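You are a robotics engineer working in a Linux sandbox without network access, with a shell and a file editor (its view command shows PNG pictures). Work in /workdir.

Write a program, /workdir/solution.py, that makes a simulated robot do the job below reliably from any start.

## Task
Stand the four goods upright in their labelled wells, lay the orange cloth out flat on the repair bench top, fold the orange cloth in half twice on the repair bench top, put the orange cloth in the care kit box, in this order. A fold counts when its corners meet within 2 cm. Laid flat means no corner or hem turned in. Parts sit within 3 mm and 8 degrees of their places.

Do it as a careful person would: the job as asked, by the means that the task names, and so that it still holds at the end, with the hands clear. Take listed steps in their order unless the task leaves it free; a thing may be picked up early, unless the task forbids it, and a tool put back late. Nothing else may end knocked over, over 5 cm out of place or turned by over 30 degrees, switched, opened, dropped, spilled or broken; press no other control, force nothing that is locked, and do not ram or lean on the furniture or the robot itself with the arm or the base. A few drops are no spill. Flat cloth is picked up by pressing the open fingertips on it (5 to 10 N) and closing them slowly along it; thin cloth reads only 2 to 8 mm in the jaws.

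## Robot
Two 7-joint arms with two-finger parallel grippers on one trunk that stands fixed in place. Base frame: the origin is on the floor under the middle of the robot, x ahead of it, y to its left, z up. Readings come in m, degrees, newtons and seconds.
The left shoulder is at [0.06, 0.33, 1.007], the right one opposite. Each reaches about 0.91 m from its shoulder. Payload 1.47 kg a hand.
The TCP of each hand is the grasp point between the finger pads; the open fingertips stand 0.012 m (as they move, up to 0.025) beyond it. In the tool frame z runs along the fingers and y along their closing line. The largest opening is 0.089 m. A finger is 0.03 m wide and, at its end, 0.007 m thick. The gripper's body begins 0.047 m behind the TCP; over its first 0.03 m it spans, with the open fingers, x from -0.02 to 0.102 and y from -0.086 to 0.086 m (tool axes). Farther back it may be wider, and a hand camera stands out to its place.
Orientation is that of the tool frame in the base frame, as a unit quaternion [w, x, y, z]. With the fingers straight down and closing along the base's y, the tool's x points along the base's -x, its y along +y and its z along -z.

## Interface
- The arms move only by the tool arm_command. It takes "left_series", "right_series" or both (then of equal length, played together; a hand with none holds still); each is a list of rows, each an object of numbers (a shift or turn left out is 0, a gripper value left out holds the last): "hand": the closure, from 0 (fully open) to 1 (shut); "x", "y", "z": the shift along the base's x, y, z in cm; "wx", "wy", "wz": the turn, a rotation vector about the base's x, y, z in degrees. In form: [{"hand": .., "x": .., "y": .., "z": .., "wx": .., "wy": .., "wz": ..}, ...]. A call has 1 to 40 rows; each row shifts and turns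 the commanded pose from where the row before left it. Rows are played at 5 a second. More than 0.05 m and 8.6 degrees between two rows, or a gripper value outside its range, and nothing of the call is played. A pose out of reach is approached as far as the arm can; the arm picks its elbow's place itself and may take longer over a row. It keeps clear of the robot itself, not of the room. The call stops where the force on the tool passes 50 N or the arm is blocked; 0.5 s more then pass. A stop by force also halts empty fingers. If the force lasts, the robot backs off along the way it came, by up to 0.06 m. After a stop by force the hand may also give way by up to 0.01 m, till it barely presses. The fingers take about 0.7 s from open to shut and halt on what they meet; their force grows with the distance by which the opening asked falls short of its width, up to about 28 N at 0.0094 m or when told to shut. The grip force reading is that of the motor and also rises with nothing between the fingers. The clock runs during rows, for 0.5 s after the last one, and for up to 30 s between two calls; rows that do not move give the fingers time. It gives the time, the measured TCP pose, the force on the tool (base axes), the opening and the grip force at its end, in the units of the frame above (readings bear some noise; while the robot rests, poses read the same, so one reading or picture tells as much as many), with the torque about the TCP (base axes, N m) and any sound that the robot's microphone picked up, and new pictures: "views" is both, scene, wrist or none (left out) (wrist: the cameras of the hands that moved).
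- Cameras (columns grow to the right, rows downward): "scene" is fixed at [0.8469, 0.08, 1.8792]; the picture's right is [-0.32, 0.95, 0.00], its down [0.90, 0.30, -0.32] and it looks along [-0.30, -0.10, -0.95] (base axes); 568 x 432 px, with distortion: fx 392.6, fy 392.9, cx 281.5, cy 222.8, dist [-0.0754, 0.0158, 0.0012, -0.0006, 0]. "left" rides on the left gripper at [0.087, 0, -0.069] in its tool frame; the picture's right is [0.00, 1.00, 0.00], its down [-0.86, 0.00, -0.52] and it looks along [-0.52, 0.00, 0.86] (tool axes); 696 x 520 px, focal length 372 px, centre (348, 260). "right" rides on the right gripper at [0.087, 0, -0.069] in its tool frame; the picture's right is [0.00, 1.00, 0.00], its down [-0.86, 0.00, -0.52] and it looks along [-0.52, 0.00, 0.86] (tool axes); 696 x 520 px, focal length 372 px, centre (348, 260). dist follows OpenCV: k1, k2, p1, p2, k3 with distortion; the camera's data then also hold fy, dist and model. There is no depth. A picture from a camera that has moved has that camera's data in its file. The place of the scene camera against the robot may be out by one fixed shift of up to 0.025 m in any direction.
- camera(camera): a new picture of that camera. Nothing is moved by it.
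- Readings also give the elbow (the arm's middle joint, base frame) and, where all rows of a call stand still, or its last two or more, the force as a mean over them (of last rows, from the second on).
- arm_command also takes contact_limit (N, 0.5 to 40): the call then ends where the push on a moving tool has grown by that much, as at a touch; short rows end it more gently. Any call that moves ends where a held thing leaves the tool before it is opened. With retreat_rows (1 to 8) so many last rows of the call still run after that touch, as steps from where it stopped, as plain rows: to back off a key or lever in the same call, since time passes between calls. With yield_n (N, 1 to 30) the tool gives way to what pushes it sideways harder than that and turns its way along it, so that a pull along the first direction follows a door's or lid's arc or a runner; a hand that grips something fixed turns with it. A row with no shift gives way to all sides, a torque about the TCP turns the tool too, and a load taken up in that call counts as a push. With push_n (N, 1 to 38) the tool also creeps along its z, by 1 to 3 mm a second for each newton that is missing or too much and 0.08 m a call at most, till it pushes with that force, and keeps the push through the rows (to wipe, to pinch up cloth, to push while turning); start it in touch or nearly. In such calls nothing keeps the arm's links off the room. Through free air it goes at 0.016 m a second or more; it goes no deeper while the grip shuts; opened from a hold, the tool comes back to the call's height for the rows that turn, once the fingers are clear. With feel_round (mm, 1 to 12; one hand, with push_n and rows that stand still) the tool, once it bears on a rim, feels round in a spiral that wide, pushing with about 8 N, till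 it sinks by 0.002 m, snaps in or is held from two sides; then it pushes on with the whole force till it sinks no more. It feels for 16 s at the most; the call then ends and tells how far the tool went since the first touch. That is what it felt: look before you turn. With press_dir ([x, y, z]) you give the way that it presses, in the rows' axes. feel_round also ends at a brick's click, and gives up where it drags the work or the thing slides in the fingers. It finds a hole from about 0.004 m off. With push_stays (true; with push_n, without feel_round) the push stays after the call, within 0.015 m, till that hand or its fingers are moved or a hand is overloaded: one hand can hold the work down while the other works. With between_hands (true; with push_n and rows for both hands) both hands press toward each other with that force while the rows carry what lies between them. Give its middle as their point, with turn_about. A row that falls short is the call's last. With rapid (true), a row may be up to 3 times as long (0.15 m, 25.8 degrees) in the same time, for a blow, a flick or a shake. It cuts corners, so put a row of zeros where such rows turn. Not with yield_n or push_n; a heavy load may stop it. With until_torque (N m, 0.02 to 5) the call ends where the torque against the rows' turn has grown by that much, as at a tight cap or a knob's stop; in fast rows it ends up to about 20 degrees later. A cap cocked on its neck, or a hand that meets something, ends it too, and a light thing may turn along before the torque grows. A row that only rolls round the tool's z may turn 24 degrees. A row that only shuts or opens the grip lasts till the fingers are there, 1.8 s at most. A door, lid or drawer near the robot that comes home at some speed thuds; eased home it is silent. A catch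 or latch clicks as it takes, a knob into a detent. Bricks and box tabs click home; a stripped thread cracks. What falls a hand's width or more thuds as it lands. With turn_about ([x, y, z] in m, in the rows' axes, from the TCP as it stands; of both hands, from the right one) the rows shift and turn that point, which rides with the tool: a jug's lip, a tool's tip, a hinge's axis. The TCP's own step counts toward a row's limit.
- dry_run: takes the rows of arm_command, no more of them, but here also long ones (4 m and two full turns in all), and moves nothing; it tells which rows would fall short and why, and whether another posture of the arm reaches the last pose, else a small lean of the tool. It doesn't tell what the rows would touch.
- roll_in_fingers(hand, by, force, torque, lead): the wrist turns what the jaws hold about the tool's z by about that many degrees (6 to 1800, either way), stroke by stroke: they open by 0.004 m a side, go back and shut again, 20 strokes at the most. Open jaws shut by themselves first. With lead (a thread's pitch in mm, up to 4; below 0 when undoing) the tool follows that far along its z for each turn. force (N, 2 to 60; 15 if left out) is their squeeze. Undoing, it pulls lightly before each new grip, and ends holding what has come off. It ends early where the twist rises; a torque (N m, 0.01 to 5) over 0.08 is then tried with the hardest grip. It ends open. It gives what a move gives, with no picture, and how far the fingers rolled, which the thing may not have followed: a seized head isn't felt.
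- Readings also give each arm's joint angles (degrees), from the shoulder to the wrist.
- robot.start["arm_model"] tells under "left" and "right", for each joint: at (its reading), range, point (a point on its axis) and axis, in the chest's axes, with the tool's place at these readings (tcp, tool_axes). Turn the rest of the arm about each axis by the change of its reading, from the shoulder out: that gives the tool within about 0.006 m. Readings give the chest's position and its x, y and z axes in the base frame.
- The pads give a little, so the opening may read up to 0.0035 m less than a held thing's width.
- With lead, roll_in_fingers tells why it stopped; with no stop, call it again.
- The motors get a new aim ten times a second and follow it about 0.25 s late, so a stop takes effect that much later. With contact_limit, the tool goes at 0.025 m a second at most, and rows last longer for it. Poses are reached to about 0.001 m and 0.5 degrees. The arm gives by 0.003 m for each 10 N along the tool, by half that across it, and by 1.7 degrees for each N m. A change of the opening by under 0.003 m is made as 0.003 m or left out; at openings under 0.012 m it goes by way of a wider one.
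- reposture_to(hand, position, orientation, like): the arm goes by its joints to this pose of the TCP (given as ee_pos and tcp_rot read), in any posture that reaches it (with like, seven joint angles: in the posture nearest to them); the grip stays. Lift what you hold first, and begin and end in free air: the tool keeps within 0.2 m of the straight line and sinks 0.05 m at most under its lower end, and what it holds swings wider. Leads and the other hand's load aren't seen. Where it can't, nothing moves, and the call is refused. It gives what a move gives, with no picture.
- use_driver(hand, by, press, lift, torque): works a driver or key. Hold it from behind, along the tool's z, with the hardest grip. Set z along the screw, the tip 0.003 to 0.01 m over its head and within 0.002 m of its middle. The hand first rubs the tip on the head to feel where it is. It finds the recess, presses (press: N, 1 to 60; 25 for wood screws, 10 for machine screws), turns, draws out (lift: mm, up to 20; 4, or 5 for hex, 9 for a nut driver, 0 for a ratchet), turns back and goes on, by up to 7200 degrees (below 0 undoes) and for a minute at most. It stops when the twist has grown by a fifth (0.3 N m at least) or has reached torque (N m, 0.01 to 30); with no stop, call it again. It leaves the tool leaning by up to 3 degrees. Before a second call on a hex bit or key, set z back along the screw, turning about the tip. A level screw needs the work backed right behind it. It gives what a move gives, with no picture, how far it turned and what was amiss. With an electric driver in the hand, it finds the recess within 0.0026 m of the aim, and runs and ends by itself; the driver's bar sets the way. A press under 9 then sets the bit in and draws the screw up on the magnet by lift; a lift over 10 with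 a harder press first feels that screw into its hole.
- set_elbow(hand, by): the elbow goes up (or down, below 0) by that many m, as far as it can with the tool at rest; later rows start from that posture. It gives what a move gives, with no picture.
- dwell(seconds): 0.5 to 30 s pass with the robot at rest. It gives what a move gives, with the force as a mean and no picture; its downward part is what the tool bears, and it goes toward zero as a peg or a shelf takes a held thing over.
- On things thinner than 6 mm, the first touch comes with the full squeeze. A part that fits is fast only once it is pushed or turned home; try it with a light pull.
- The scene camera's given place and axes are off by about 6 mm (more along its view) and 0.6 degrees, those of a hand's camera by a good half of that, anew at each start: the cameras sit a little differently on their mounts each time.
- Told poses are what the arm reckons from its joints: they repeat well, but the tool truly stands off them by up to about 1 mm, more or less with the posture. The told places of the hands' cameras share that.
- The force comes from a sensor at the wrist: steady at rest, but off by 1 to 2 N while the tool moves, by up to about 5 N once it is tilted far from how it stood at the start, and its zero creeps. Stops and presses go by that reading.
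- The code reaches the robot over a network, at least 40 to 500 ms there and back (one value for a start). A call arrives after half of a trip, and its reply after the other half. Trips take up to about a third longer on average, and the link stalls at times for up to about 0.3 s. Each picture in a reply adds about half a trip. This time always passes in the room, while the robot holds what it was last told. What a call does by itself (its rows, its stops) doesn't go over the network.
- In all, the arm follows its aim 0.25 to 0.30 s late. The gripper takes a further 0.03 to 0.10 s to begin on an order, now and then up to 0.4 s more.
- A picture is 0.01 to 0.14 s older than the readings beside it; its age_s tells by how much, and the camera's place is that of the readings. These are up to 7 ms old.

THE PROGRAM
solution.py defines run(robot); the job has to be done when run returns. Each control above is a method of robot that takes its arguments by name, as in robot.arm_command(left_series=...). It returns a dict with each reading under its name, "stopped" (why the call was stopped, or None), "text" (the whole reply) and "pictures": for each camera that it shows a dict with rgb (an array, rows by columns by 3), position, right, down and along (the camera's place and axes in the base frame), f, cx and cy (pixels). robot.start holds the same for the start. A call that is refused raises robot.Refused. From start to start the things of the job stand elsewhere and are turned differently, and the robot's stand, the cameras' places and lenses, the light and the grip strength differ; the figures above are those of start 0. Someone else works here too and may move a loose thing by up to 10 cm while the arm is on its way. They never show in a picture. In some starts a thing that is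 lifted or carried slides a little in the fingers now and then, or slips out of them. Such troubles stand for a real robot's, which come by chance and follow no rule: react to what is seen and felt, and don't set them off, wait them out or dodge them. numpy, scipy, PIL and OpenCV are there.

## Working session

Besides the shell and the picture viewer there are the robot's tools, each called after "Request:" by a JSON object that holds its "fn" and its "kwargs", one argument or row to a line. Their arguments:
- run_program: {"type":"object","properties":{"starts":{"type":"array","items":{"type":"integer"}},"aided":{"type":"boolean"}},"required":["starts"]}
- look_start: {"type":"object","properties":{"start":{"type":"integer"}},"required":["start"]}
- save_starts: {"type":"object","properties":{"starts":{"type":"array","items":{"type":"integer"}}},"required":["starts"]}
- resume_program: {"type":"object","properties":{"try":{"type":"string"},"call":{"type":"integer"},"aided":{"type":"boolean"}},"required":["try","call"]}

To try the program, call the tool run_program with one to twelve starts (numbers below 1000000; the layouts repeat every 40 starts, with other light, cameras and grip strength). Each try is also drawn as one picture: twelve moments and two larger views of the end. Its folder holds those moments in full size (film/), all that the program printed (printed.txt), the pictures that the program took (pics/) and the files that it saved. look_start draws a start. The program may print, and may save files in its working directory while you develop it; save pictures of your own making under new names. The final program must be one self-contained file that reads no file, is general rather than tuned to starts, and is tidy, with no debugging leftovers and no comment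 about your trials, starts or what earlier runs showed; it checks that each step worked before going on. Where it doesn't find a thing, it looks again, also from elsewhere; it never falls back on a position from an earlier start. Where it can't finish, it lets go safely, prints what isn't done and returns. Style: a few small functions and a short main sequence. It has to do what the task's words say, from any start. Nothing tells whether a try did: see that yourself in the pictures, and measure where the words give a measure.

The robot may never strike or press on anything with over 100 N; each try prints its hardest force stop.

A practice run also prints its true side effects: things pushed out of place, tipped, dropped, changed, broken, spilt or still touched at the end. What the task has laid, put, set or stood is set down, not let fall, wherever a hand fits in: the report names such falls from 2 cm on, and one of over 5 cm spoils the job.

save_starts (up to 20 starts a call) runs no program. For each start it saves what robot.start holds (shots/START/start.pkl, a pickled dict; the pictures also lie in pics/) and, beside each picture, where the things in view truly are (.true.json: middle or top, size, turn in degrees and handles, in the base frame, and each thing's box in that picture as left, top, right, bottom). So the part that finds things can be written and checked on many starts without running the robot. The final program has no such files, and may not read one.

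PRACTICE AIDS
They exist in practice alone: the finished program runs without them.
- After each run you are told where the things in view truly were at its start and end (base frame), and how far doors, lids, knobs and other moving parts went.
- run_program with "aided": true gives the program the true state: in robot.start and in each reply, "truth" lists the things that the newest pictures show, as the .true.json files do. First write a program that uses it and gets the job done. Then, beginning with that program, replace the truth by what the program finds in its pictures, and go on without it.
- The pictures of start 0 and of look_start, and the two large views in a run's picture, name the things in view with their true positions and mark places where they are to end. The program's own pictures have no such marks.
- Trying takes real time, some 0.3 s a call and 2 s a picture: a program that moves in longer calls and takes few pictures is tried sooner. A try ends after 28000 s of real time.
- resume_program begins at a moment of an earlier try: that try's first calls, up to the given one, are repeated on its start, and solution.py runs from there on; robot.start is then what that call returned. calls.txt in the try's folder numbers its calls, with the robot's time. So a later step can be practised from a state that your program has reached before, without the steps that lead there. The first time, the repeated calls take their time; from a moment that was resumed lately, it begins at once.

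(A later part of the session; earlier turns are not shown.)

View /workdir/v/m.png

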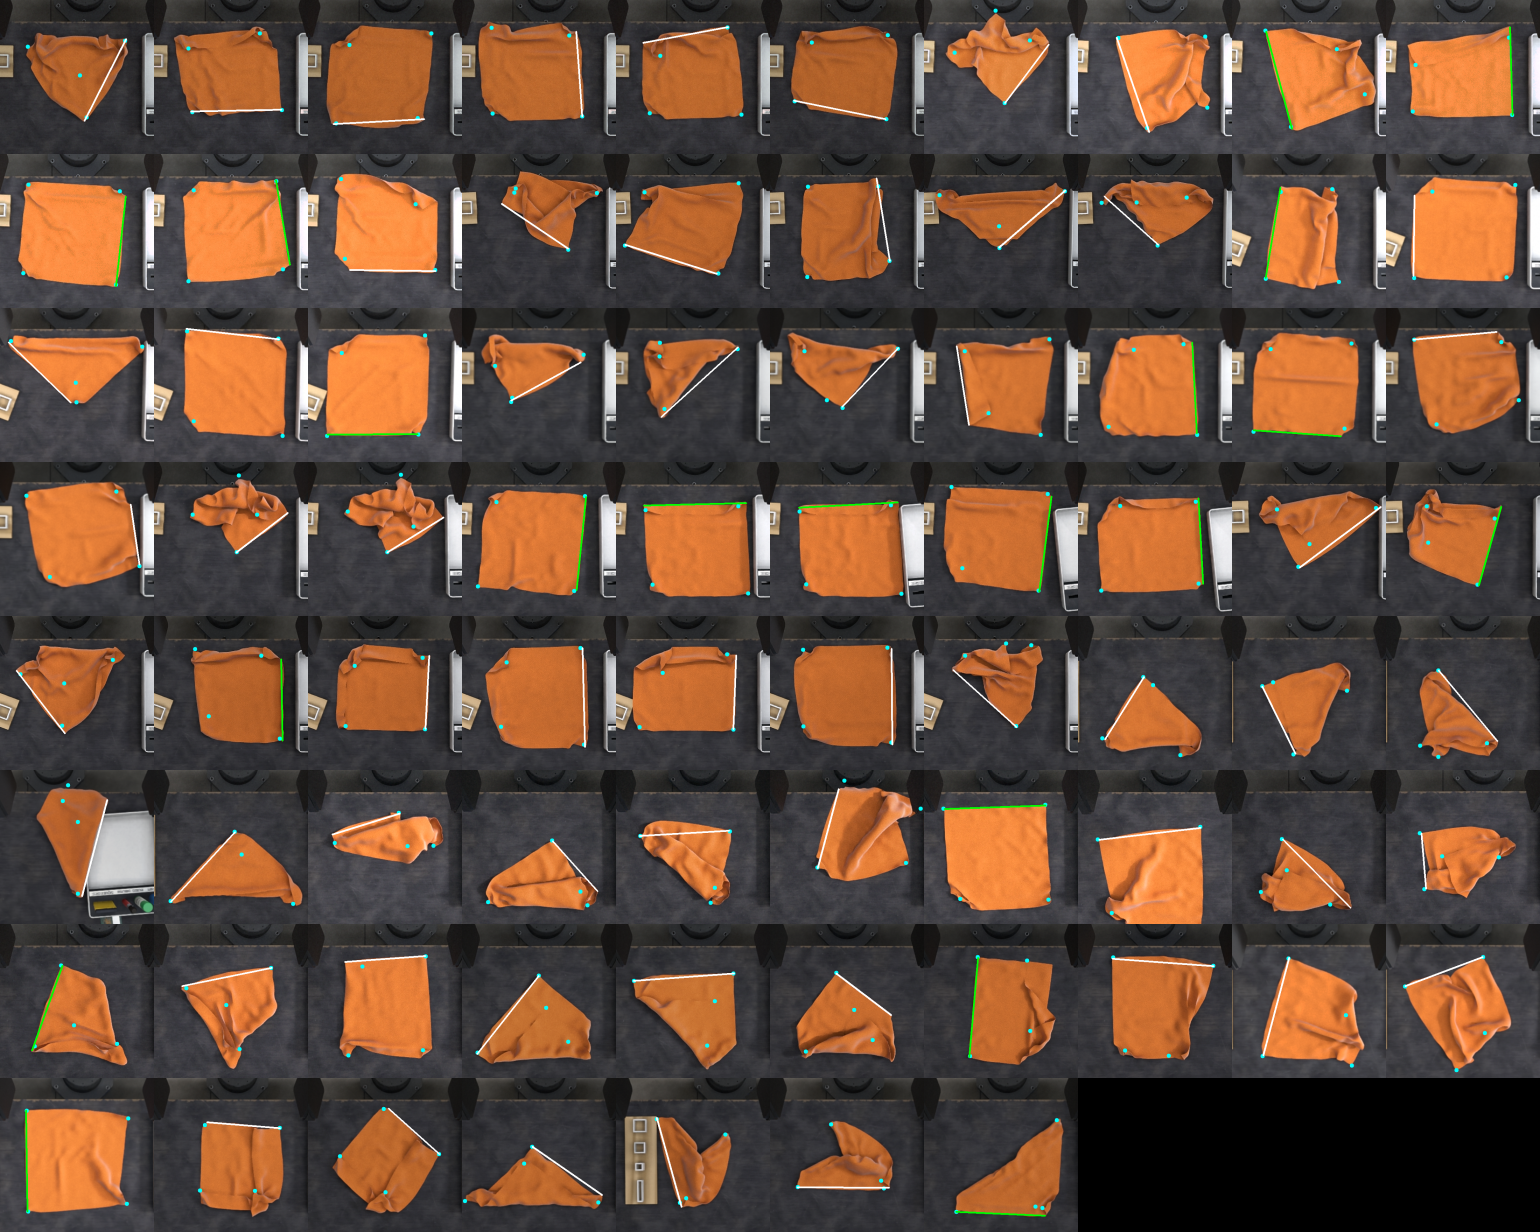

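```bash
cd /workdir && wc -l src/*.py dev/t6.py dev/r2.py && cat b.sh && cat dev/t6.py && cat dev/r2.py
```

```text
  500 src/cloth.py
  296 src/core.py
  276 src/goods.py
   42 src/main.py
  172 src/see.py
    7 dev/t6.py
   19 dev/r2.py
 1312 total
#!/bin/sh
cd /workdir && python3 build.py src/core.py src/see.py src/goods.py src/cloth.py src/main.py "$@"
_run = run
def run(robot):
    P.update(moves=7, tries=1)
    try:
        _run(robot)
    except Exception as e:
        import traceback; log(traceback.format_exc()[-900:])
import os, re, glob
def run(robot):
    rig, bench = Rig(Counted(robot)), Bench()
    start=os.getcwd().split('_start')[-1].split('_')[0]
    src=[f for f in sorted(glob.glob('/workdir/runs/*_start%s/log.txt'%start)) if 'mount' in open(f).read()][-1]
    text=open(src).read()
    for h in HANDS: rig.mount[h]=np.array(eval(re.search(r'mount %s (\[.*?\])'%h,text).group(1)))
    bench.box=np.array(eval(re.findall(r'\] box (\[.*?\])',text)[-1]))
    for g in bench.goods: g.pose=bench.seat(g)
    m=re.search(r'\] stand (\[.*?\])',text)
    low, high = (eval(m.group(1))[1] + 0.205 if m else -9), bench.box[1] - BOX[1] - 0.22
    bench.lane = np.clip(0, low, high) if low < high else (low + high) / 2
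    P.update(eval(open('/workdir/dev/params.txt').read()))
    c=truth(rig,'cloth')
    bench.folds=P.get('folds')
    try:
        persist(fold_and_pack_cloth, 1, rig, bench)
    except Exception as e:
        import traceback; log(traceback.format_exc()[-700:])
```

```bash
cd /workdir && cat src/core.py && cat src/main.py
```

```text
from contextlib import suppress
from itertools import product

import cv2
import numpy as np
from scipy.ndimage import map_coordinates
from scipy.optimize import least_squares
from scipy.spatial.transform import Rotation as Rot

HANDS = ('left', 'right')
OTHER = {'left': 'right', 'right': 'left'}
SIGN = {'left': 1, 'right': -1}
UP = np.array([0.0, 0.0, 1.0])
FINGERS_DOWN = np.diag([1.0, -1.0, -1.0])
OPEN = 0.089        # largest opening of the jaws
TIP = 0.025         # from the TCP to the ends of the nearly shut fingers
BENCH_Z = 0.76
FRONT, BACK = 0.475, 0.87   # the edges of the bench top


class Trouble(Exception):
    """A step did not go as planned."""


# ---------------------------------------------------------------- geometry

def unit(v):
    return np.asarray(v, float) / max(np.linalg.norm(v), 1e-9)


def wrap(degrees, period=360):
    return (degrees + period / 2) % period - period / 2


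def bearing(v):
    return float(np.degrees(np.arctan2(v[1], v[0])))


def heading(degrees):
    return np.array([np.cos(np.radians(degrees)), np.sin(np.radians(degrees))])


def above(xy, height):
    return np.array([xy[0], xy[1], BENCH_Z + height])


def turn(rotvec):
    return cv2.Rodrigues(np.radians(np.array(rotvec, float)))[0]


def fingertip(opening):
    """How far the fingertips stand beyond the TCP."""
    return np.sqrt(0.055 ** 2 - (opening / 2 - 0.009) ** 2) - 0.03


def climb(score, start, steps, halvings):
    """Coordinate search for the highest score; returns it with its parameters."""
    best, place = score(start), np.array(start, float)
    for size in 0.5 ** np.arange(halvings + 1):
        before = -np.inf
        while best > before:
            before = best
            for step in size * np.r_[steps, -steps]:
                while (value := score(place + step)) > best:
                    best, place = value, place + step
    return best, place


def attitude(yaw, lean=(0.0, 0.0)):
    """Tool axes: camera on the side `yaw`, fingers swung from straight down toward the level vector `lean`."""
    return turn([lean[1], -lean[0], 0]) @ turn(UP * yaw) @ FINGERS_DOWN


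def yaw_and_lean(axes):
    lean = unit(axes[:2, 2]) * np.degrees(np.arccos(np.clip(-axes[2, 2], -1, 1)))
    return bearing(turn([-lean[1], lean[0], 0]) @ axes[:, 0]), lean


# ---------------------------------------------------------------- pictures

def project(pic, points):
    d = np.asarray(points, float) - pic['position']
    depth = np.maximum(d @ pic['along'], 1e-3)
    x, y = d @ pic['right'] / depth, d @ pic['down'] / depth
    if 'dist' in pic:
        k1, k2, p1, p2, k3 = pic['dist']
        r = x * x + y * y
        s = 1 + r * (k1 + r * (k2 + r * k3))
        x, y = x * s + 2 * p1 * x * y + p2 * (r + 2 * x * x), y * s + p1 * (r + 2 * y * y) + 2 * p2 * x * y
    return np.stack([pic['cx'] + pic['f'] * x, pic['cy'] + pic.get('fy', pic['f']) * y], -1)


def remounted(pic, error):
    """The picture with its camera shifted along its own axes and rolled about its view."""
    axes = np.array([pic['right'], pic['down'], pic['along']]).T
    right, down, _ = (axes @ turn(UP * error[3])).T
    return dict(pic, position=pic['position'] + axes @ error[:3], right=right, down=down)


class Plan:
    """A picture redrawn as a map of a level plane; rows run along x, columns along y."""

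    def __init__(self, pic, low, high, height=0.0, step=0.001):
        self.low, self.step = np.array(low, float), step
        x, y = np.meshgrid(np.arange(low[0], high[0], step), np.arange(low[1], high[1], step), indexing='ij')
        self.uv = project(pic, np.stack([x, y, np.full_like(x, BENCH_Z + height)], -1)).astype(np.float32)
        self.rgb = self.redraw(pic['rgb'])

    def redraw(self, image):
        return cv2.remap(image, self.uv[..., 0], self.uv[..., 1], cv2.INTER_LINEAR)

    def place(self, pixels):
        return self.low + np.asarray(pixels, float)[..., ::-1] * self.step


def balanced(pic):
    """The picture without its colour cast, judged by the dark grey of the bench top."""
    seen = Plan(pic, (0.5, -0.6), (0.85, 0.7), step=0.005).rgb.reshape(-1, 3).astype(float)
    seen = seen[seen.min(1) > 15]
    if len(seen) < 500:
        return pic['rgb']
    grey = seen[seen.max(1) <= np.percentile(seen.max(1), 30)]
    gain = np.clip([1.015, 1, 1.09] / np.median(grey / grey[:, 1:2], 0), 0.88, 1.12)
    return np.clip(pic['rgb'] * np.where(pic['rgb'] < 250, gain, 1), 0, 255).astype(np.uint8)


def colour_mask(rgb, name):
    """Where the picture has that colour. Glare shifts warm hues to yellow, but keeps their ratio of blue to green."""
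    rgb = cv2.GaussianBlur(rgb.astype(np.float32) / 255, (0, 0), 0.7)
    hue, saturation, value = cv2.split(cv2.cvtColor(rgb, cv2.COLOR_RGB2HSV))
    pale, glare = rgb[..., 2] / (rgb[..., 1] + 1e-6), value > 0.95
    amid_orange = cv2.blur(np.float32((abs(hue - 22) < 14) & (saturation > 0.47)), (61, 61)) > 0.05
    low, high, test = {
        'orange': (8, 31 + 31 * glare, np.where(glare, pale < 0.66, (saturation > 0.47) & (value > 0.2))),
        'yellow': (43, 66, pale < np.where(amid_orange, 0.4, 0.58)),
        'wood': (30, 62, (pale > 0.62) & (saturation > 0.13) & (value > 0.35)),
        'red': (-14, 14, saturation > 0.4),
        'green': (100, 170, saturation > 0.3),
        'blue': (178, 226, (saturation > 0.42) & (value > 0.22))}[name]
    return (((hue - low) % 360 < high - low) & (value > 0.14) & test).astype(np.uint8)


def disc(size):
    return cv2.getStructuringElement(cv2.MORPH_ELLIPSE, (size, size))


def outlines(mask):
    found = cv2.findContours(mask, cv2.RETR_EXTERNAL, cv2.CHAIN_APPROX_NONE)[0]
    return [c[:, 0] for c in sorted(found, key=cv2.contourArea, reverse=True)]


def area(polygon):
    return cv2.contourArea(np.asarray(polygon, np.float32))


# ---------------------------------------------------------------- arms

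class Rig:
    """The robot with its newest readings, moved by absolute poses."""

    def __init__(self, robot):
        self.robot, self.last = robot, robot.start
        chest = np.array(robot.start['chest position'])
        self.shoulder = {h: chest + robot.start['arm_model'][h]['point'][0] for h in HANDS}
        self.rest = {h: (self.shoulder[h] + [0.35, 0.13 * SIGN[h], 0.05], attitude(0, (5, 0))) for h in HANDS}
        self.mount = {h: np.zeros(4) for h in HANDS}
        self.closure = dict.fromkeys(HANDS, 0)

    def pose(self, hand):
        w, x, y, z = self.last[hand + '_tcp_rot']
        return np.array(self.last[hand + '_ee_pos']), Rot.from_quat([x, y, z, w]).as_matrix()

    def tip(self, hand):
        position, axes = self.pose(hand)
        return position + TIP * axes[:, 2]

    def yaw(self, hand):
        return self.unwound(hand, *self.pose(hand))[3]

    def opening(self, hand):
        return self.last[hand + '_opening']

    def holds(self, hand):
        return self.closure[hand] == 1 and self.opening(hand) > 0.0008

    def force(self, hand):
        return np.array(self.last[hand + '_ft_force'])

    def azimuth(self, hand, point):
        return bearing(np.asarray(point)[:2] - self.shoulder[hand][:2])

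    def stretch(self, hand, position, axes):
        """How far the arm is extended in this pose; 1 is straight."""
        wrist = position - 0.247 * axes[:, 2] - self.shoulder[hand]
        along = wrist @ axes[:, 2]
        return np.hypot(along, np.linalg.norm(wrist - along * axes[:, 2]) - 0.076) / 0.649

    def reaching(self, hand, tip, yaw, lean=(0.0, 0.0), limit=0.97):
        """The pose with the fingertips at `tip`, leaning outward no more than the arm's reach demands."""
        outward = heading(self.azimuth(hand, tip))
        for extra in range(62):
            axes = attitude(yaw, np.asarray(lean) + extra * outward)
            position = tip - TIP * axes[:, 2]
            if self.stretch(hand, position, axes) < limit:
                break
        return position, axes

    def unwound(self, hand, position, axes):
        """A pose as x, y, z, yaw, lean; between two of these the last joint never crosses its stop."""
        yaw, lean = yaw_and_lean(axes)
        ahead = self.azimuth(hand, position - 0.247 * axes[:, 2])
        return np.r_[position, ahead + wrap(yaw - ahead), lean]

    def command(self, series, **options):
        self.last = self.robot.arm_command(**{h + '_series': rows for h, rows in series.items()}, **options)
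        self.closure.update({h: row['hand'] for h, rows in series.items() for row in rows if 'hand' in row})
        trace(self, series, options)  #D
        return self.last['stopped']

    def rows(self, paths, step):
        """Rows that take each hand through its poses, all hands in step, easing in and out."""
        knots = {h: np.array([self.unwound(h, *p) for p in [self.pose(h), *poses]]) for h, poses in paths.items()}
        legs = np.array([np.diff(k, axis=0) for k in knots.values()])
        cost = np.maximum(np.linalg.norm(legs[..., :3], axis=2) / step,
                          np.linalg.norm(legs[..., 3:], axis=2) / 7.0).max(0) + 1e-6
        marks = np.r_[0, np.cumsum(cost)]
        pace = np.r_[0.3, 0.7, np.ones(int(np.ceil(marks[-1] - 2))), 0.7, 0.3] if marks[-1] > 1 else np.ones(2)
        times = np.r_[0, np.cumsum(pace)] / pace.sum() * marks[-1]
        series = {}
        for hand, k in knots.items():
            way = np.stack([np.interp(times, marks, column) for column in k.T], 1)
            axes = Rot.from_matrix([attitude(w[3], w[4:]) for w in way])
            steps = np.c_[100 * np.diff(way[:, :3], axis=0), (axes[1:] * axes[:-1].inv()).as_rotvec(degrees=True)]
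            series[hand] = steps
        parts = np.ceil(np.max([np.linalg.norm(s[:, 3:], axis=1) for s in series.values()], 0) / 8.5 + 1e-9).astype(int)
        return {h: [dict(zip(('x', 'y', 'z', 'wx', 'wy', 'wz'), map(float, row)))
                    for row in np.repeat(s / parts[:, None], parts, 0)] for h, s in series.items()}

    def move(self, paths, step=0.045, opening=None, slack=0.012, **options):
        """Takes each hand in `paths` through its list of poses; tells whether a touch that was asked for ended it."""
        series = self.rows(paths, step)
        if opening is not None:
            for rows in series.values():
                rows[0]['hand'] = closure(opening)
        for first in range(0, max(map(len, series.values())), 40):
            stopped = self.command({h: rows[first:first + 40] for h, rows in series.items()}, **options)
            if stopped and 'as was asked' in stopped:
                return True
            if stopped:
                raise Trouble(stopped)
        if any(np.linalg.norm(self.pose(h)[0] - poses[-1][0]) > slack for h, poses in paths.items()):
            raise Trouble('a pose is out of reach')
        return False

    def view(self, hand, xy, height, yaw, lean=0, opening=OPEN):
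        """A picture with the fingertips at a height over a place, leaning toward the camera's side."""
        self.park(OTHER[hand])
        self.move({hand: [self.reaching(hand, above(xy, height), yaw, lean * heading(yaw))]}, opening=opening, slack=0.1)
        return self.picture(hand)

    def raised(self, hand, pose, height):
        """The pose with its fingertips at least that high."""
        tip = pose[0] + TIP * pose[1][:, 2]
        return self.reaching(hand, above(tip, max(height, tip[2] - BENCH_Z)), *yaw_and_lean(pose[1]))

    def shift(self, hand, by, **options):
        position, axes = self.pose(hand)
        return self.move({hand: [(position + by, axes)]}, **options)

    def park(self, *hands):
        away = [h for h in hands if np.linalg.norm(self.pose(h)[0] - self.rest[h][0]) > 0.01]
        if away:
            self.move({h: [self.raised(h, self.pose(h), 0.14), self.rest[h]] for h in away}, slack=np.inf)
        for hand in away:
            if np.abs(self.last[hand + '_joint angles'][:5:2]).max() > 45:
                self.untwist(hand)

    def untwist(self, hand):
        """Goes to the rest pose with the camera on the far side and the joints in the middle of their range."""
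        position, axes = self.rest[hand]
        x, y, z, w = Rot.from_matrix(axes).as_quat()
        self.last = self.robot.reposture_to(hand=hand, position=position.tolist(), orientation=[w, x, y, z],
                                            like=[0, -17, 0, 125, 0, 55, 0])
        log('untwist', hand, self.last[hand + '_joint angles'])  #D

    def grip(self, hands, opening, rows=3):
        self.command({h: [{'hand': closure(opening)}] + [{}] * (rows - 1) for h in hands})

    def picture(self, hand):
        pic = dict(self.robot.camera(camera=hand)['pictures'][hand])
        return remounted(dict(pic, rgb=balanced(pic)), self.mount[hand])


def closure(opening):
    return float(np.clip(1 - opening / OPEN, 0, 1))

# ---------------------------------------------------------------- the job

def let_go_safely(rig):
    """Lowers whatever the hands hold till it rests on something, opens them and takes them clear."""
    holding = [h for h in HANDS if rig.holds(h)]
    with suppress(Trouble, rig.robot.Refused):
        if holding:
            rig.move({h: [rig.reaching(h, above(rig.tip(h), 0.02), *yaw_and_lean(rig.pose(h)[1]))] for h in holding}, contact_limit=3)
    for hand in HANDS:
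        with suppress(Trouble, rig.robot.Refused):
            if rig.closure[hand] == 1 or rig.tip(hand)[2] < BENCH_Z + 0.12:
                release(rig, hand, 0.014 if rig.opening(hand) > 0.006 else 0.05)
    with suppress(Trouble, rig.robot.Refused):
        rig.park(*HANDS)


def persist(step, tries, rig, *arguments):
    """Runs a step, and again with the hands freed if it goes wrong; tells whether it worked."""
    for _ in range(tries):
        try:
            step(rig, *arguments)
            return True
        except (Trouble, rig.robot.Refused) as trouble:
            log('TROUBLE', step.__name__, trouble)  #D
            reason = trouble
            let_go_safely(rig)
    print(f"Not done: {step.__name__.replace('_', ' ')} ({reason})")
    return False



def run(robot):
    robot = Counted(robot)  #D
    rig, bench = Rig(robot), Bench()
    for hand in HANDS:
        rig.untwist(hand)
    done = (persist(check_cameras, 2, rig, bench) and persist(stand_goods, 6, rig, bench)
            and persist(move_stand_aside, 3, rig, bench) and persist(fold_and_pack_cloth, P['tries'], rig, bench))
    if bench.stand_home is not None:
        persist(put_stand_back, 3, rig, bench)
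    let_go_safely(rig)
    print('The goods and the folded cloth are in the box.' if done else 'Not done: the cloth is not packed.')
```

```bash
cd /workdir && cat src/cloth.py | head -420
```

```text
# ---------------------------------------------------------------- the stand

def look_for_stand(rig, bench):
    """The (x, y, yaw) of the empty stand's small middle holder; the yaw points to the board's right or far end."""
    for dy in (-0.53, -0.65, -0.4):
        plan = Plan(rig.view('right', (0.62, bench.box[1] + dy), 0.3, 0, 28), (FRONT + 0.01, -0.75), (BACK - 0.02, 0.2), 0.006, 0.002)
        mask = cv2.morphologyEx(cv2.morphologyEx(colour_mask(plan.rgb, 'wood'), cv2.MORPH_OPEN, disc(3)), cv2.MORPH_CLOSE, disc(7))
        for outline in outlines(mask)[:3]:
            corners = cv2.boxPoints(cv2.minAreaRect(np.float32(plan.place(outline))))
            short, long = sorted(np.diff(corners[:3], axis=0), key=np.linalg.norm)
            log('stand', corners.mean(0), np.linalg.norm([short, long], axis=1), bearing(long), (tr('stand') or {}).get('centre'))  #D
            if np.allclose(np.linalg.norm([short, long], axis=1), (0.09, 0.25), atol=0.015):
                yaw = wrap(bearing(long) + 50, 180) - 50
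                return np.r_[corners.mean(0) + 0.018 * heading(yaw), yaw]
    raise Trouble('the stand is not in view')


def move_stand(rig, start, end):
    def pose(place, height):
        return fingertip_pose(rig, 'right', place[:2], height, place[2]) or rig.reaching('right', above(place, height), place[2])
    rig.move({'right': [pose(start, 0.04)]}, opening=0.06)
    rig.move({'right': [pose(start, 0.009)]}, contact_limit=5)
    rig.grip(['right'], 0, 2)
    log('stand grip', rig.opening('right'), rig.tip('right'))  #D
    if not 0.01 < rig.opening('right') < 0.045:
        raise Trouble('the fingers missed the stand')
    rig.move({'right': [pose(start, 0.014), pose(end, 0.014)]}, step=0.015)
    rig.move({'right': [pose(end, 0.008)]}, contact_limit=4)
    release(rig, 'right', 0.03)


def move_stand_aside(rig, bench):
    """Turns the stand end-on within the length of bench that it took up, to make room for the cloth."""
    place = look_for_stand(rig, bench)
    if bench.stand_home is None or abs(place[2] - bench.stand_home[2]) < 5:
        bench.stand_home = place
    aside = bench.stand_home[1] - 0.06
    move_stand(rig, place, (0.66, aside, 0))
    low, high = aside + 0.045 + 0.22, bench.box[1] - BOX[1] - 0.22
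    bench.lane = np.clip(0, low, high) if low < high else (low + high) / 2


def put_stand_back(rig, bench):
    move_stand(rig, look_for_stand(rig, bench), bench.stand_home)
    if not np.allclose(look_for_stand(rig, bench), bench.stand_home, 0, (0.02, 0.02, 10)):
        raise Trouble('the stand is not in its place')


# ---------------------------------------------------------------- seeing the cloth

SIDE = 0.29         # side of the square cloth
OVERHANG = (0.021, 0.023, 0.026)    # how far it juts over the bench's edge to be gripped flat, by its number of folds


def look_at_cloth(rig, bench):
    """The cloth's outline on the bench as seen from straight above: anticlockwise, a point a mm."""
    spots = [bench.lane, bench.box[1], bench.lane - 0.25]
    for count, y in enumerate(spots):
        plan = Plan(rig.view('left' if y > 0 else 'right', (0.62, y), 0.35, 0, 28), (0.4, y - 0.35), (0.93, y + 0.35), 0.002)
        mask = cv2.morphologyEx(colour_mask(plan.rgb, 'orange'), cv2.MORPH_CLOSE, disc(5))
        found = [o for o in outlines(cv2.morphologyEx(mask, cv2.MORPH_OPEN, disc(3))) if plan.place(o.mean(0))[0] < BACK]
        if found and area(found[0]) > 3000:
            outline = resampled(plan.place(found[0]))
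            if abs(outline[:, 1] - y).max() < 0.2 or abs(outline[:, 1].mean() - y) < 0.04 or count > 3:
                snap('cloth', plan, [c.point for c in corners_of(outline) if c.score > 0.01], [], rig, outline)  #D
                return outline
            spots.insert(count + 1, outline[:, 1].mean())
    raise Trouble('the cloth is not in view')


def resampled(outline):
    if cv2.contourArea(outline.astype(np.float32), True) < 0:
        outline = outline[::-1]
    outline = np.mean([np.roll(outline, k, 0) for k in (-1, 0, 1)], 0)
    closed = np.r_[outline, outline[:1]]
    length = np.r_[0, np.cumsum(np.linalg.norm(np.diff(closed, axis=0), axis=1))]
    return np.stack([np.interp(np.arange(0, length[-1], 0.001), length, c) for c in closed.T], 1)


def straight_run(outline, start, way):
    """The end of the straight stretch of the outline that begins at index `start`."""
    points = outline[(start + way * np.arange(min(340, len(outline) // 2))) % len(outline)] - outline[start]
    for n in range(12, len(points), 2):
        along = unit(points[n])
        if np.abs(points[:n] @ [-along[1], along[0]]).max() > 0.003 + 0.00003 * n:
            break
    return outline[start] + points[n - 4]


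class Corner:
    """A sharp point of the outline, with the straight edges that leave it anticlockwise and clockwise."""

    def __init__(self, outline, index):
        self.point = outline[index]
        self.ends = [straight_run(outline, index, way) for way in (1, -1)]
        self.lengths = [np.linalg.norm(end - self.point) for end in self.ends]
        self.edges = [unit(outline[(index + way * int(np.clip(1000 * n, 15, 50))) % len(outline)]
                           - outline[(index + way * 4) % len(outline)]) for way, n in zip((1, -1), self.lengths)]
        self.angle = (bearing(self.edges[1]) - bearing(self.edges[0])) % 360
        self.inward = heading(bearing(self.edges[0]) + self.angle / 2)
        self.score = (min(min(self.lengths), 0.1) + 0.3 * min(max(self.lengths), 0.1)) * np.exp(-((self.angle - 88) / 25) ** 2)


def corners_of(outline):
    ahead, behind = np.roll(outline, -10, 0) - outline, outline - np.roll(outline, 10, 0)
    bend = wrap(np.degrees(np.arctan2(ahead[:, 1], ahead[:, 0]) - np.arctan2(behind[:, 1], behind[:, 0])))
    peak = np.max([np.roll(bend, k) for k in range(-12, 13)], 0)
    return [Corner(outline, i) for i in np.flatnonzero((bend >= peak) & (bend > min(30, bend.max() - 1)))]


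def quadrilateral(outline):
    """The four corners of a roughly oblong outline, anticlockwise from the one that is nearest and most to the left."""
    box = cv2.boxPoints(cv2.minAreaRect(outline.astype(np.float32)))
    ways = [unit(unit(box[k] - box[k - 1]) + unit(box[k] - box[k - 3])) for k in range(4)]
    ways.sort(key=lambda w: (bearing(w) - 90) % 360)
    return np.array([outline[np.argmax(outline @ w)] for w in ways])


def sides(quad):
    return np.linalg.norm(np.roll(quad, -1, 0) - quad, axis=1)


def bluntness(outline, corner):
    """How much is missing from the tip of a right-angled corner, judged by its width just behind the tip."""
    depth = (outline - corner) @ unit(outline.mean(0) - corner)
    return area(outline[depth < 0.025]) / 0.05 - 0.0125


def has_shape(outline, folds):
    """Whether the outline is that of the flat cloth folded so often."""
    quad = quadrilateral(outline)
    size = SIDE * np.array([[1, 1], [0.5, 1], [0.5, 0.5]][folds])
    excess = np.r_[np.sort(sides(quad)) - np.repeat(size, 2), np.linalg.norm(quad[:2] - quad[2:], axis=1) - np.linalg.norm(size)]
    blunt = max(bluntness(outline, corner) for corner in quad)
    log('shape', folds, area(outline) / size.prod(), np.round(1000 * excess), [round(1000 * bluntness(outline, c)) for c in quad])  #D
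    if folds == 0:
        return area(outline) > 0.95 * size.prod() and excess.min() > -0.016 and blunt < 0.008
    return 0.85 < area(outline) / size.prod() < 1.25 and abs(excess).max() < 0.03


# ---------------------------------------------------------------- fingertips on the cloth

def fingertip_pose(rig, hand, spot, height, yaw):
    """Both fingertips at one height over `spot`: if the reach demands a lean, it is about their closing line."""
    way = heading(yaw) * np.sign(heading(yaw) @ heading(rig.azimuth(hand, spot)))
    for lean in range(33):
        axes = attitude(yaw, lean * way)
        position = above(spot, height + 0.014 * np.sin(np.radians(lean))) - TIP * axes[:, 2]
        if rig.stretch(hand, position, axes) < 0.97:
            return position, axes
    return None


def aim(rig, bench, hand, middle, outward, travel, opening):
    """(pose, direction) for jaws in line with `outward`, or as near it as the reach and the room allow, that will travel so far."""
    ahead = rig.azimuth(hand, middle)
    for askew, liked in product((0, 15, -15, 30, -30, 45, -45), (75 * SIGN[hand], -60 * SIGN[hand])):
        way = heading(bearing(outward) + askew)
        yaw = ahead + liked + wrap(bearing(way) + 90 - ahead - liked, 180)
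        ends = sorted([middle, middle + travel * outward], key=lambda p: np.linalg.norm(p - rig.shoulder[hand][:2]))
        if pose := fingertip_pose(rig, hand, ends[1], 0.002, yaw):
            poses = [(pose[0] + np.r_[spot - ends[1], 0], pose[1]) for spot in (middle, *ends)]
            if all(clearance(p, opening, bench.obstacles()) > 0.01 for p in poses):
                return poses[0], way
    return None


def aim_pinch(rig, bench, hand, point, inward):
    return aim(rig, bench, hand, point + 0.019 * inward, -inward, -0.04, 0.054)


def touch_down(rig, poses, opening):
    poses = {h: lifted(pose, fingertip(opening) - TIP) for h, pose in poses.items()}
    rig.move({h: [rig.raised(h, pose, 0.06), lifted(pose, 0.02)] for h, pose in poses.items()}, opening=opening)
    rig.move({h: [pose] for h, pose in poses.items()}, contact_limit=8)


def work_jaws(rig, ways, widths, **options):
    """Takes the jaws through these widths such that only the finger toward each hand's way moves."""
    series = {}
    for hand, way in ways.items():
        _, across, along = rig.pose(hand)[1].T
        rows = series[hand] = [{} for _ in range(len(widths) + 2)]
        for k, (was, width) in enumerate(zip(widths, widths[1:])):
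            shift = (width - was) / 2 * across * np.sign(across[:2] @ way) - (fingertip(width) - fingertip(was)) * along
            rows[k + 2].update(zip('xyz', map(float, 100 * shift)))
            rows[k + 3].update(hand=closure(width), wz=0.3 * (-1) ** k)
    rig.command(series, **options)


def rise(rig, hands, height=0.06):
    rig.move({h: [rig.raised(h, rig.pose(h), height)] for h in hands}, step=0.03)


def let_go(rig, hands):
    rig.grip(hands, 0.04)
    rise(rig, hands, 0.1)


def pinch(rig, aims):
    """Presses the open fingertips on the cloth and sweeps the outer one in; a hand that misses tries farther in."""
    if not all(aims.values()):
        raise Trouble('the cloth is out of reach')
    rig.park(*(h for h in HANDS if h not in aims))
    for deeper in (0, 0.012):
        touch_down(rig, {h: (position - np.r_[deeper * way, 0], axes) for h, ((position, axes), way) in aims.items()}, 0.054)
        work_jaws(rig, {h: way for h, (_, way) in aims.items()}, np.r_[np.linspace(0.054, 0.012, 5), 0], push_n=7)
        log_cloth(rig, 'pinched', aims)  #D
        aims = {h: aims[h] for h in aims if not 0.001 < rig.opening(h) < 0.02}
        if not aims:
            return
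        let_go(rig, list(aims))
    raise Trouble('the fingers do not catch the cloth')


def stroke(rig, bench, middle, lines):
    """One hand pins the cloth beside `middle` while the other skims over it along the lines (start, end) on its side."""
    for hand, other in OTHER.items():
        mine = [(aim(rig, bench, hand, start, unit(end - start), np.linalg.norm(end - start) + 0.015, 0.012), end - start)
                for start, end in lines if SIGN[hand] * (end - middle)[1] > 0]
        path = [(aimed[0][0] + np.r_[part * line, height], aimed[0][1]) for aimed, line in mine if aimed
                for part, height in ((-0.1, 0.04), (-0.1, 0.003), (0, 0.001), (1, 0.001), (1.15, 0.05))]
        if path and (pin := fingertip_pose(rig, other, middle + (0, 0.08 * SIGN[other]), 0.002, 0)):
            rig.park(hand)
            touch_down(rig, {other: pin}, 0.05)
            rig.command({other: [{}] * 4}, push_n=9, push_stays=True)
            rig.move({hand: path[:1]}, opening=0.012)
            rig.move({hand: path[1:]}, step=0.012)
            rig.park(*HANDS)


def slide(rig, start, end, twist):
    """Moves and turns the whole cloth under the open fingertips."""
    hand = 'left' if start[1] + end[1] > 0 else 'right'
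    far = max(start, end, key=lambda spot: np.linalg.norm(spot - rig.shoulder[hand][:2]))
    if not (pose := fingertip_pose(rig, hand, far, 0.003, rig.azimuth(hand, start) - twist + np.clip(twist, -130, 130))):
        raise Trouble('the cloth is out of reach')
    rig.park(OTHER[hand])
    touch_down(rig, {hand: (pose[0] + np.r_[start - far, 0], pose[1])}, 0.065)
    parts = np.linspace(0, 1, int(np.clip(max(np.linalg.norm(end - start) / 0.012, abs(twist) / 4), 3, 36)))
    steps = np.diff(np.c_[np.outer(parts, 100 * (end - start)), twist * parts], axis=0)
    rig.command({hand: [{}] * 3 + [dict(zip(('x', 'y', 'wz'), map(float, step))) for step in steps] + [{}]}, push_n=5)
    rise(rig, [hand])


# ---------------------------------------------------------------- holding the cloth by an edge

def draw_to_edge(rig, side, overhang, y):
    """Slides the cloth till the side with these ends (left, right) juts over the bench's edge."""
    ahead = bearing(side[0] - side[1]) - 90
    slide(rig, np.mean(side, 0) + 0.075 * heading(ahead), np.array([FRONT - overhang + 0.075, y]), -wrap(ahead))


def edgewise(rig, hand, tip, forward, inward):
    """The pose with the pads parallel to the bench's edge, the fingers leaning forward and toward the other hand."""
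    axes = turn([0, -forward, 0]) @ attitude(90 * SIGN[hand], (0, -inward * SIGN[hand]))
    return rig.reaching(hand, tip, *yaw_and_lean(axes))


def grip_overhang(rig, places):
    """Each hand brings its lower finger up under the jutting cloth at its y, shuts the upper one on it and lifts it.

    The strong inward lean on the way there and back takes the wrist round its straight position."""
    def poses(opening, *way):
        paths = {h: [edgewise(rig, h, above((FRONT + x, y), z), *leans) for x, z, *leans in way] for h, y in places.items()}
        return {h: [(p + SIGN[h] * opening / 2 * a[:, 1] + (TIP - fingertip(opening)) * a[:, 2], a) for p, a in path]
                for h, path in paths.items()}
    rig.park(*HANDS)
    rig.move(poses(0.08, (0, 0.11, 5, 42), (-0.045, 0.05, 35, 38), (-0.045, -0.027, 35, 24)), opening=0.08)
    rig.move(poses(0.08, (-0.01, -0.027, 35, 24), (-0.006, 0.007, 35, 24)), step=0.015)
    work_jaws(rig, dict.fromkeys(places, heading(0)), np.r_[np.linspace(0.08, 0.012, 5), 0])
    log_cloth(rig, 'flat', places); log('q', [rig.force(h)[2] for h in places], [rig.last[h + '_joint angles'] for h in places])  #D
    rig.move(poses(0, (0, 0.03, 32, 35), (0.015, 0.045, 10, 35)), step=0.02)
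    if not all(map(rig.holds, places)):
        rig.move({h: [edgewise(rig, h, above((FRONT - 0.006, y), 0.015), 30, 24)] for h, y in places.items()})
        raise Trouble('the fingers missed the edge of the cloth')


def lay_edge(rig, ends, inward):
    """Lets go of the upright edge and tips it forward with the near fingers."""
    log_cloth(rig, 'landed', HANDS); log('q', [rig.last[h + '_joint angles'] for h in HANDS])  #D
    held = all(map(rig.holds, HANDS))
    rig.grip(HANDS, 0.014)
    rig.move({h: [edgewise(rig, h, above(end + (0.025, 0), z), -10, inward) for z in (0.02, 0.1)] for h, end in zip(HANDS, ends)},
             step=0.015, opening=0.04)
    return held


# ---------------------------------------------------------------- laying the cloth flat

DRAPE = ((-0.05, 0.31), (-0.05, 0.21), (0.05, 0.07), (0.26, 0.035), (0.285, 0.02))    # (x from the bench's edge, height)


def is_free(bench, point):
    return FRONT + 0.005 < point[0] < BACK - 0.02 and -0.2 < point[1] - bench.lane and point[1] < bench.box[1] - BOX[1] - 0.03


class Pair:
    """Two sharp points of the outline, scored by how much they look like the ends of one hem."""

    def __init__(self, outline, left, right):
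        self.corners, self.points = (left, right), np.array([left.point, right.point])
        self.gap, self.skew = np.linalg.norm(left.point - right.point), wrap(bearing(left.point - right.point) - 90)
        depth, across = ((outline - right.point) @ turn(UP * self.skew)[:2, :2]).T
        self.is_near = depth.mean() > 0
        rim = [(depth * np.sign(depth.mean()))[abs(across - part * self.gap) < 0.005].min(initial=1) for part in np.linspace(0.1, 0.9, 9)]
        crooked = max(np.abs(rim).max(), min(depth.max(), -depth.min()))
        self.is_hem = crooked < 0.009 and 0.8 * SIDE < self.gap < 1.06 * SIDE and max(left.score, right.score) > 0.05
        self.score = (left.score + right.score + (0.3 + 6 * max(left.score, right.score) / (1 + (crooked / 0.025) ** 2)) * min(self.gap, 0.28)
                      - 0.5 * crooked - 4 * area(outline) * (self.gap > 1.12 * SIDE) - abs(self.skew) / 9000)

    def aims(self, rig, bench):
        aims = {h: is_free(bench, c.point) and aim_pinch(rig, bench, h, c.point, c.inward) for h, c in zip(HANDS, self.corners)}
        return aims if abs(self.skew) < 40 and all(aims.values()) else None


def pairs_of(outline, expected=None):
    """The pairs to lift the cloth by, best first; once it is half open, only those that it lies beyond."""
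    pairs = [Pair(outline, a, b) for a, b in product(corners_of(outline), repeat=2) if np.linalg.norm(a.point - b.point) > 0.15]
    pairs = [p for p in pairs if (p.is_near if p.is_hem or area(outline) > 0.5 * SIDE ** 2 else abs(p.skew) < 90)]
    return sorted(pairs, key=lambda p: (expected is not None and np.linalg.norm(p.points - expected, axis=1).clip(0.03, 0.06).sum()) - p.score)


def pull_taut(rig, stage, gap):
    """Parts the hands till the cloth between them begins to pull; returns their distance."""
    slack = np.inf
    while True:
        rig.move(stage(gap, (0.125, 0.31)), step=0.03)
        if not all(map(rig.holds, HANDS)):
            raise Trouble('the cloth slipped out')
        pull = (rig.force('right')[1] - rig.force('left')[1]) / 2
        slack = min(slack + 0.1, pull)
        if pull - slack > 0.7 or gap > 1.3 * SIDE:
            log('taut', gap, pull - slack, rig.opening('left'), rig.opening('right'))  #D
            return gap - min(0.012, (pull - slack) / 300)
        gap += 0.012 if abs(gap - 0.87 * SIDE) < 0.03 else 0.02


def spread(rig, bench, pair):
    """Pinches up two points, pulls them apart and draws the cloth onto the bench over its edge, which opens what is tucked under."""
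    def stage(gap, *way):
        return {h: [rig.reaching(h, above((FRONT + x, bench.lane - 0.02 + SIGN[h] * gap / 2), z), yaws[h], (0, -(5 + 25 * z) * SIGN[h]))
                    for x, z in way] for h in HANDS}
    pinch(rig, pair.aims(rig, bench))
    yaws = {h: rig.yaw(h) - pair.skew - wrap(bearing(c.inward) - pair.skew - 180 * (not pair.is_near)) for h, c in zip(HANDS, pair.corners)}
    yaws = {h: SIGN[h] * np.clip(SIGN[h] * yaw + 45, -20, 125) for h, yaw in yaws.items()}
    gap = np.clip(0.9 * np.linalg.norm(rig.tip('left') - rig.tip('right')), 0.09, 0.78 * SIDE)
    rise(rig, HANDS, 0.08)
    rig.move(stage(pull_taut(rig, stage, gap), *DRAPE), step=0.025)
    let_go(rig, HANDS)


def turn_over(rig, bench, pair):
    """Takes a hem by its ends without creasing it and draws the cloth off the bench and on again."""
    draw_to_edge(rig, pair.points, OVERHANG[0], bench.lane - 0.03)
    places = {h: bench.lane - 0.03 + SIGN[h] * (pair.gap / 2 - 0.018) for h in HANDS}
    grip_overhang(rig, places)
    rig.move({h: [edgewise(rig, h, above((FRONT + x, y), z), -35 * x, 5) for x, z in ((0.05, 0.28), *DRAPE)] for h, y in places.items()},
             step=0.025)
    lay_edge(rig, np.array([(FRONT + DRAPE[-1][0], y) for y in places.values()]), 5)


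def trail(rig, bench, hand):
    """Lays what one hand holds along the middle of the free part of the bench."""
    rig.grip([OTHER[hand]], OPEN)
    rise(rig, [hand], 0.3)
    rig.park(OTHER[hand])
    way = [((0.62, bench.lane - 0.15 * SIGN[hand]), 0.38), ((0.62, bench.lane + 0.15 * SIGN[hand]), 0.02)]
    rig.move({hand: [rig.reaching(hand, above(xy, height), 30 * SIGN[hand]) for xy, height in way]}, step=0.03)
    let_go(rig, [hand])


def drag_out(rig, bench, outline):
    hand = 'left' if outline[:, 1].mean() > 0 else 'right'
    corners = sorted((c for c in corners_of(outline) if is_free(bench, c.point)), key=lambda c: -c.score)
    places = [(c.point, c.inward) for c in corners] + [(outline.mean(0), heading(90))]
    pinch(rig, {hand: next(filter(None, (aim_pinch(rig, bench, hand, *place) for place in places)), None)})
    trail(rig, bench, hand)


def open_out(rig, bench, outline):
    """Turns the best pair toward the robot and lifts the cloth by it."""
    pairs, start = pairs_of(outline), outline.mean(0)
    if pairs and is_free(bench, start) and (abs(pairs[0].skew) > 20 if pairs[0].is_hem else not pairs[0].aims(rig, bench)):
        turned = (np.r_[pairs[0].points, outline] - start) @ turn(UP * pairs[0].skew)[:2, :2]
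        end = (0.65, bench.lane) - (turned.max(0) + turned.min(0)) / 2
        slide(rig, start, end, -pairs[0].skew)
        outline = look_at_cloth(rig, bench)
        pairs = pairs_of(outline, end + turned[:2])
    if not (pair := next((p for p in pairs if p.is_hem and abs(p.skew) < 25 or p.aims(rig, bench)), None)):
        return drag_out(rig, bench, outline)
    log('pair', pair.points, pair.is_hem, pair.score)  #D
    try:
        (turn_over if pair.is_hem and abs(pair.skew) < 25 else spread)(rig, bench, pair)
    except Trouble as trouble:
        log('TROUBLE in spread', trouble)  #D
        if holding := [h for h in HANDS if rig.holds(h)]:
            trail(rig, bench, holding[0])
        else:
            drag_out(rig, bench, look_at_cloth(rig, bench))


def stroke_corners(rig, bench, outline):
    """Skims outward over the corners that are blunt."""
    edges = np.roll(outline, -25, 0) - outline
    axes = turn(UP * np.angle(np.sum(np.exp(4j * np.arctan2(edges[:, 1], edges[:, 0]))), deg=True) / 4)[:2, :2]
    local = outline @ axes
    middle, lines = axes @ (local.max(0) + local.min(0)) / 2, []
    for seen in quadrilateral(outline):
        corner = middle + axes @ (np.sign((seen - middle) @ axes) * np.ptp(local, axis=0) / 2)
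        outward = unit(corner - middle)
        if bluntness(outline, seen) > 0.004:
            lines.append((corner - np.clip(0.04 + 2 * (corner - seen) @ outward, 0.07, 0.12) * outward, corner + 0.005 * outward))
    log('strokes', len(lines))  #D
    stroke(rig, bench, middle, lines)


def lay_flat(rig, bench, outline):
    """Opens the cloth out till it is nearly square, then strokes it for as long as that enlarges it."""
    least = 0.88 * SIDE ** 2
```

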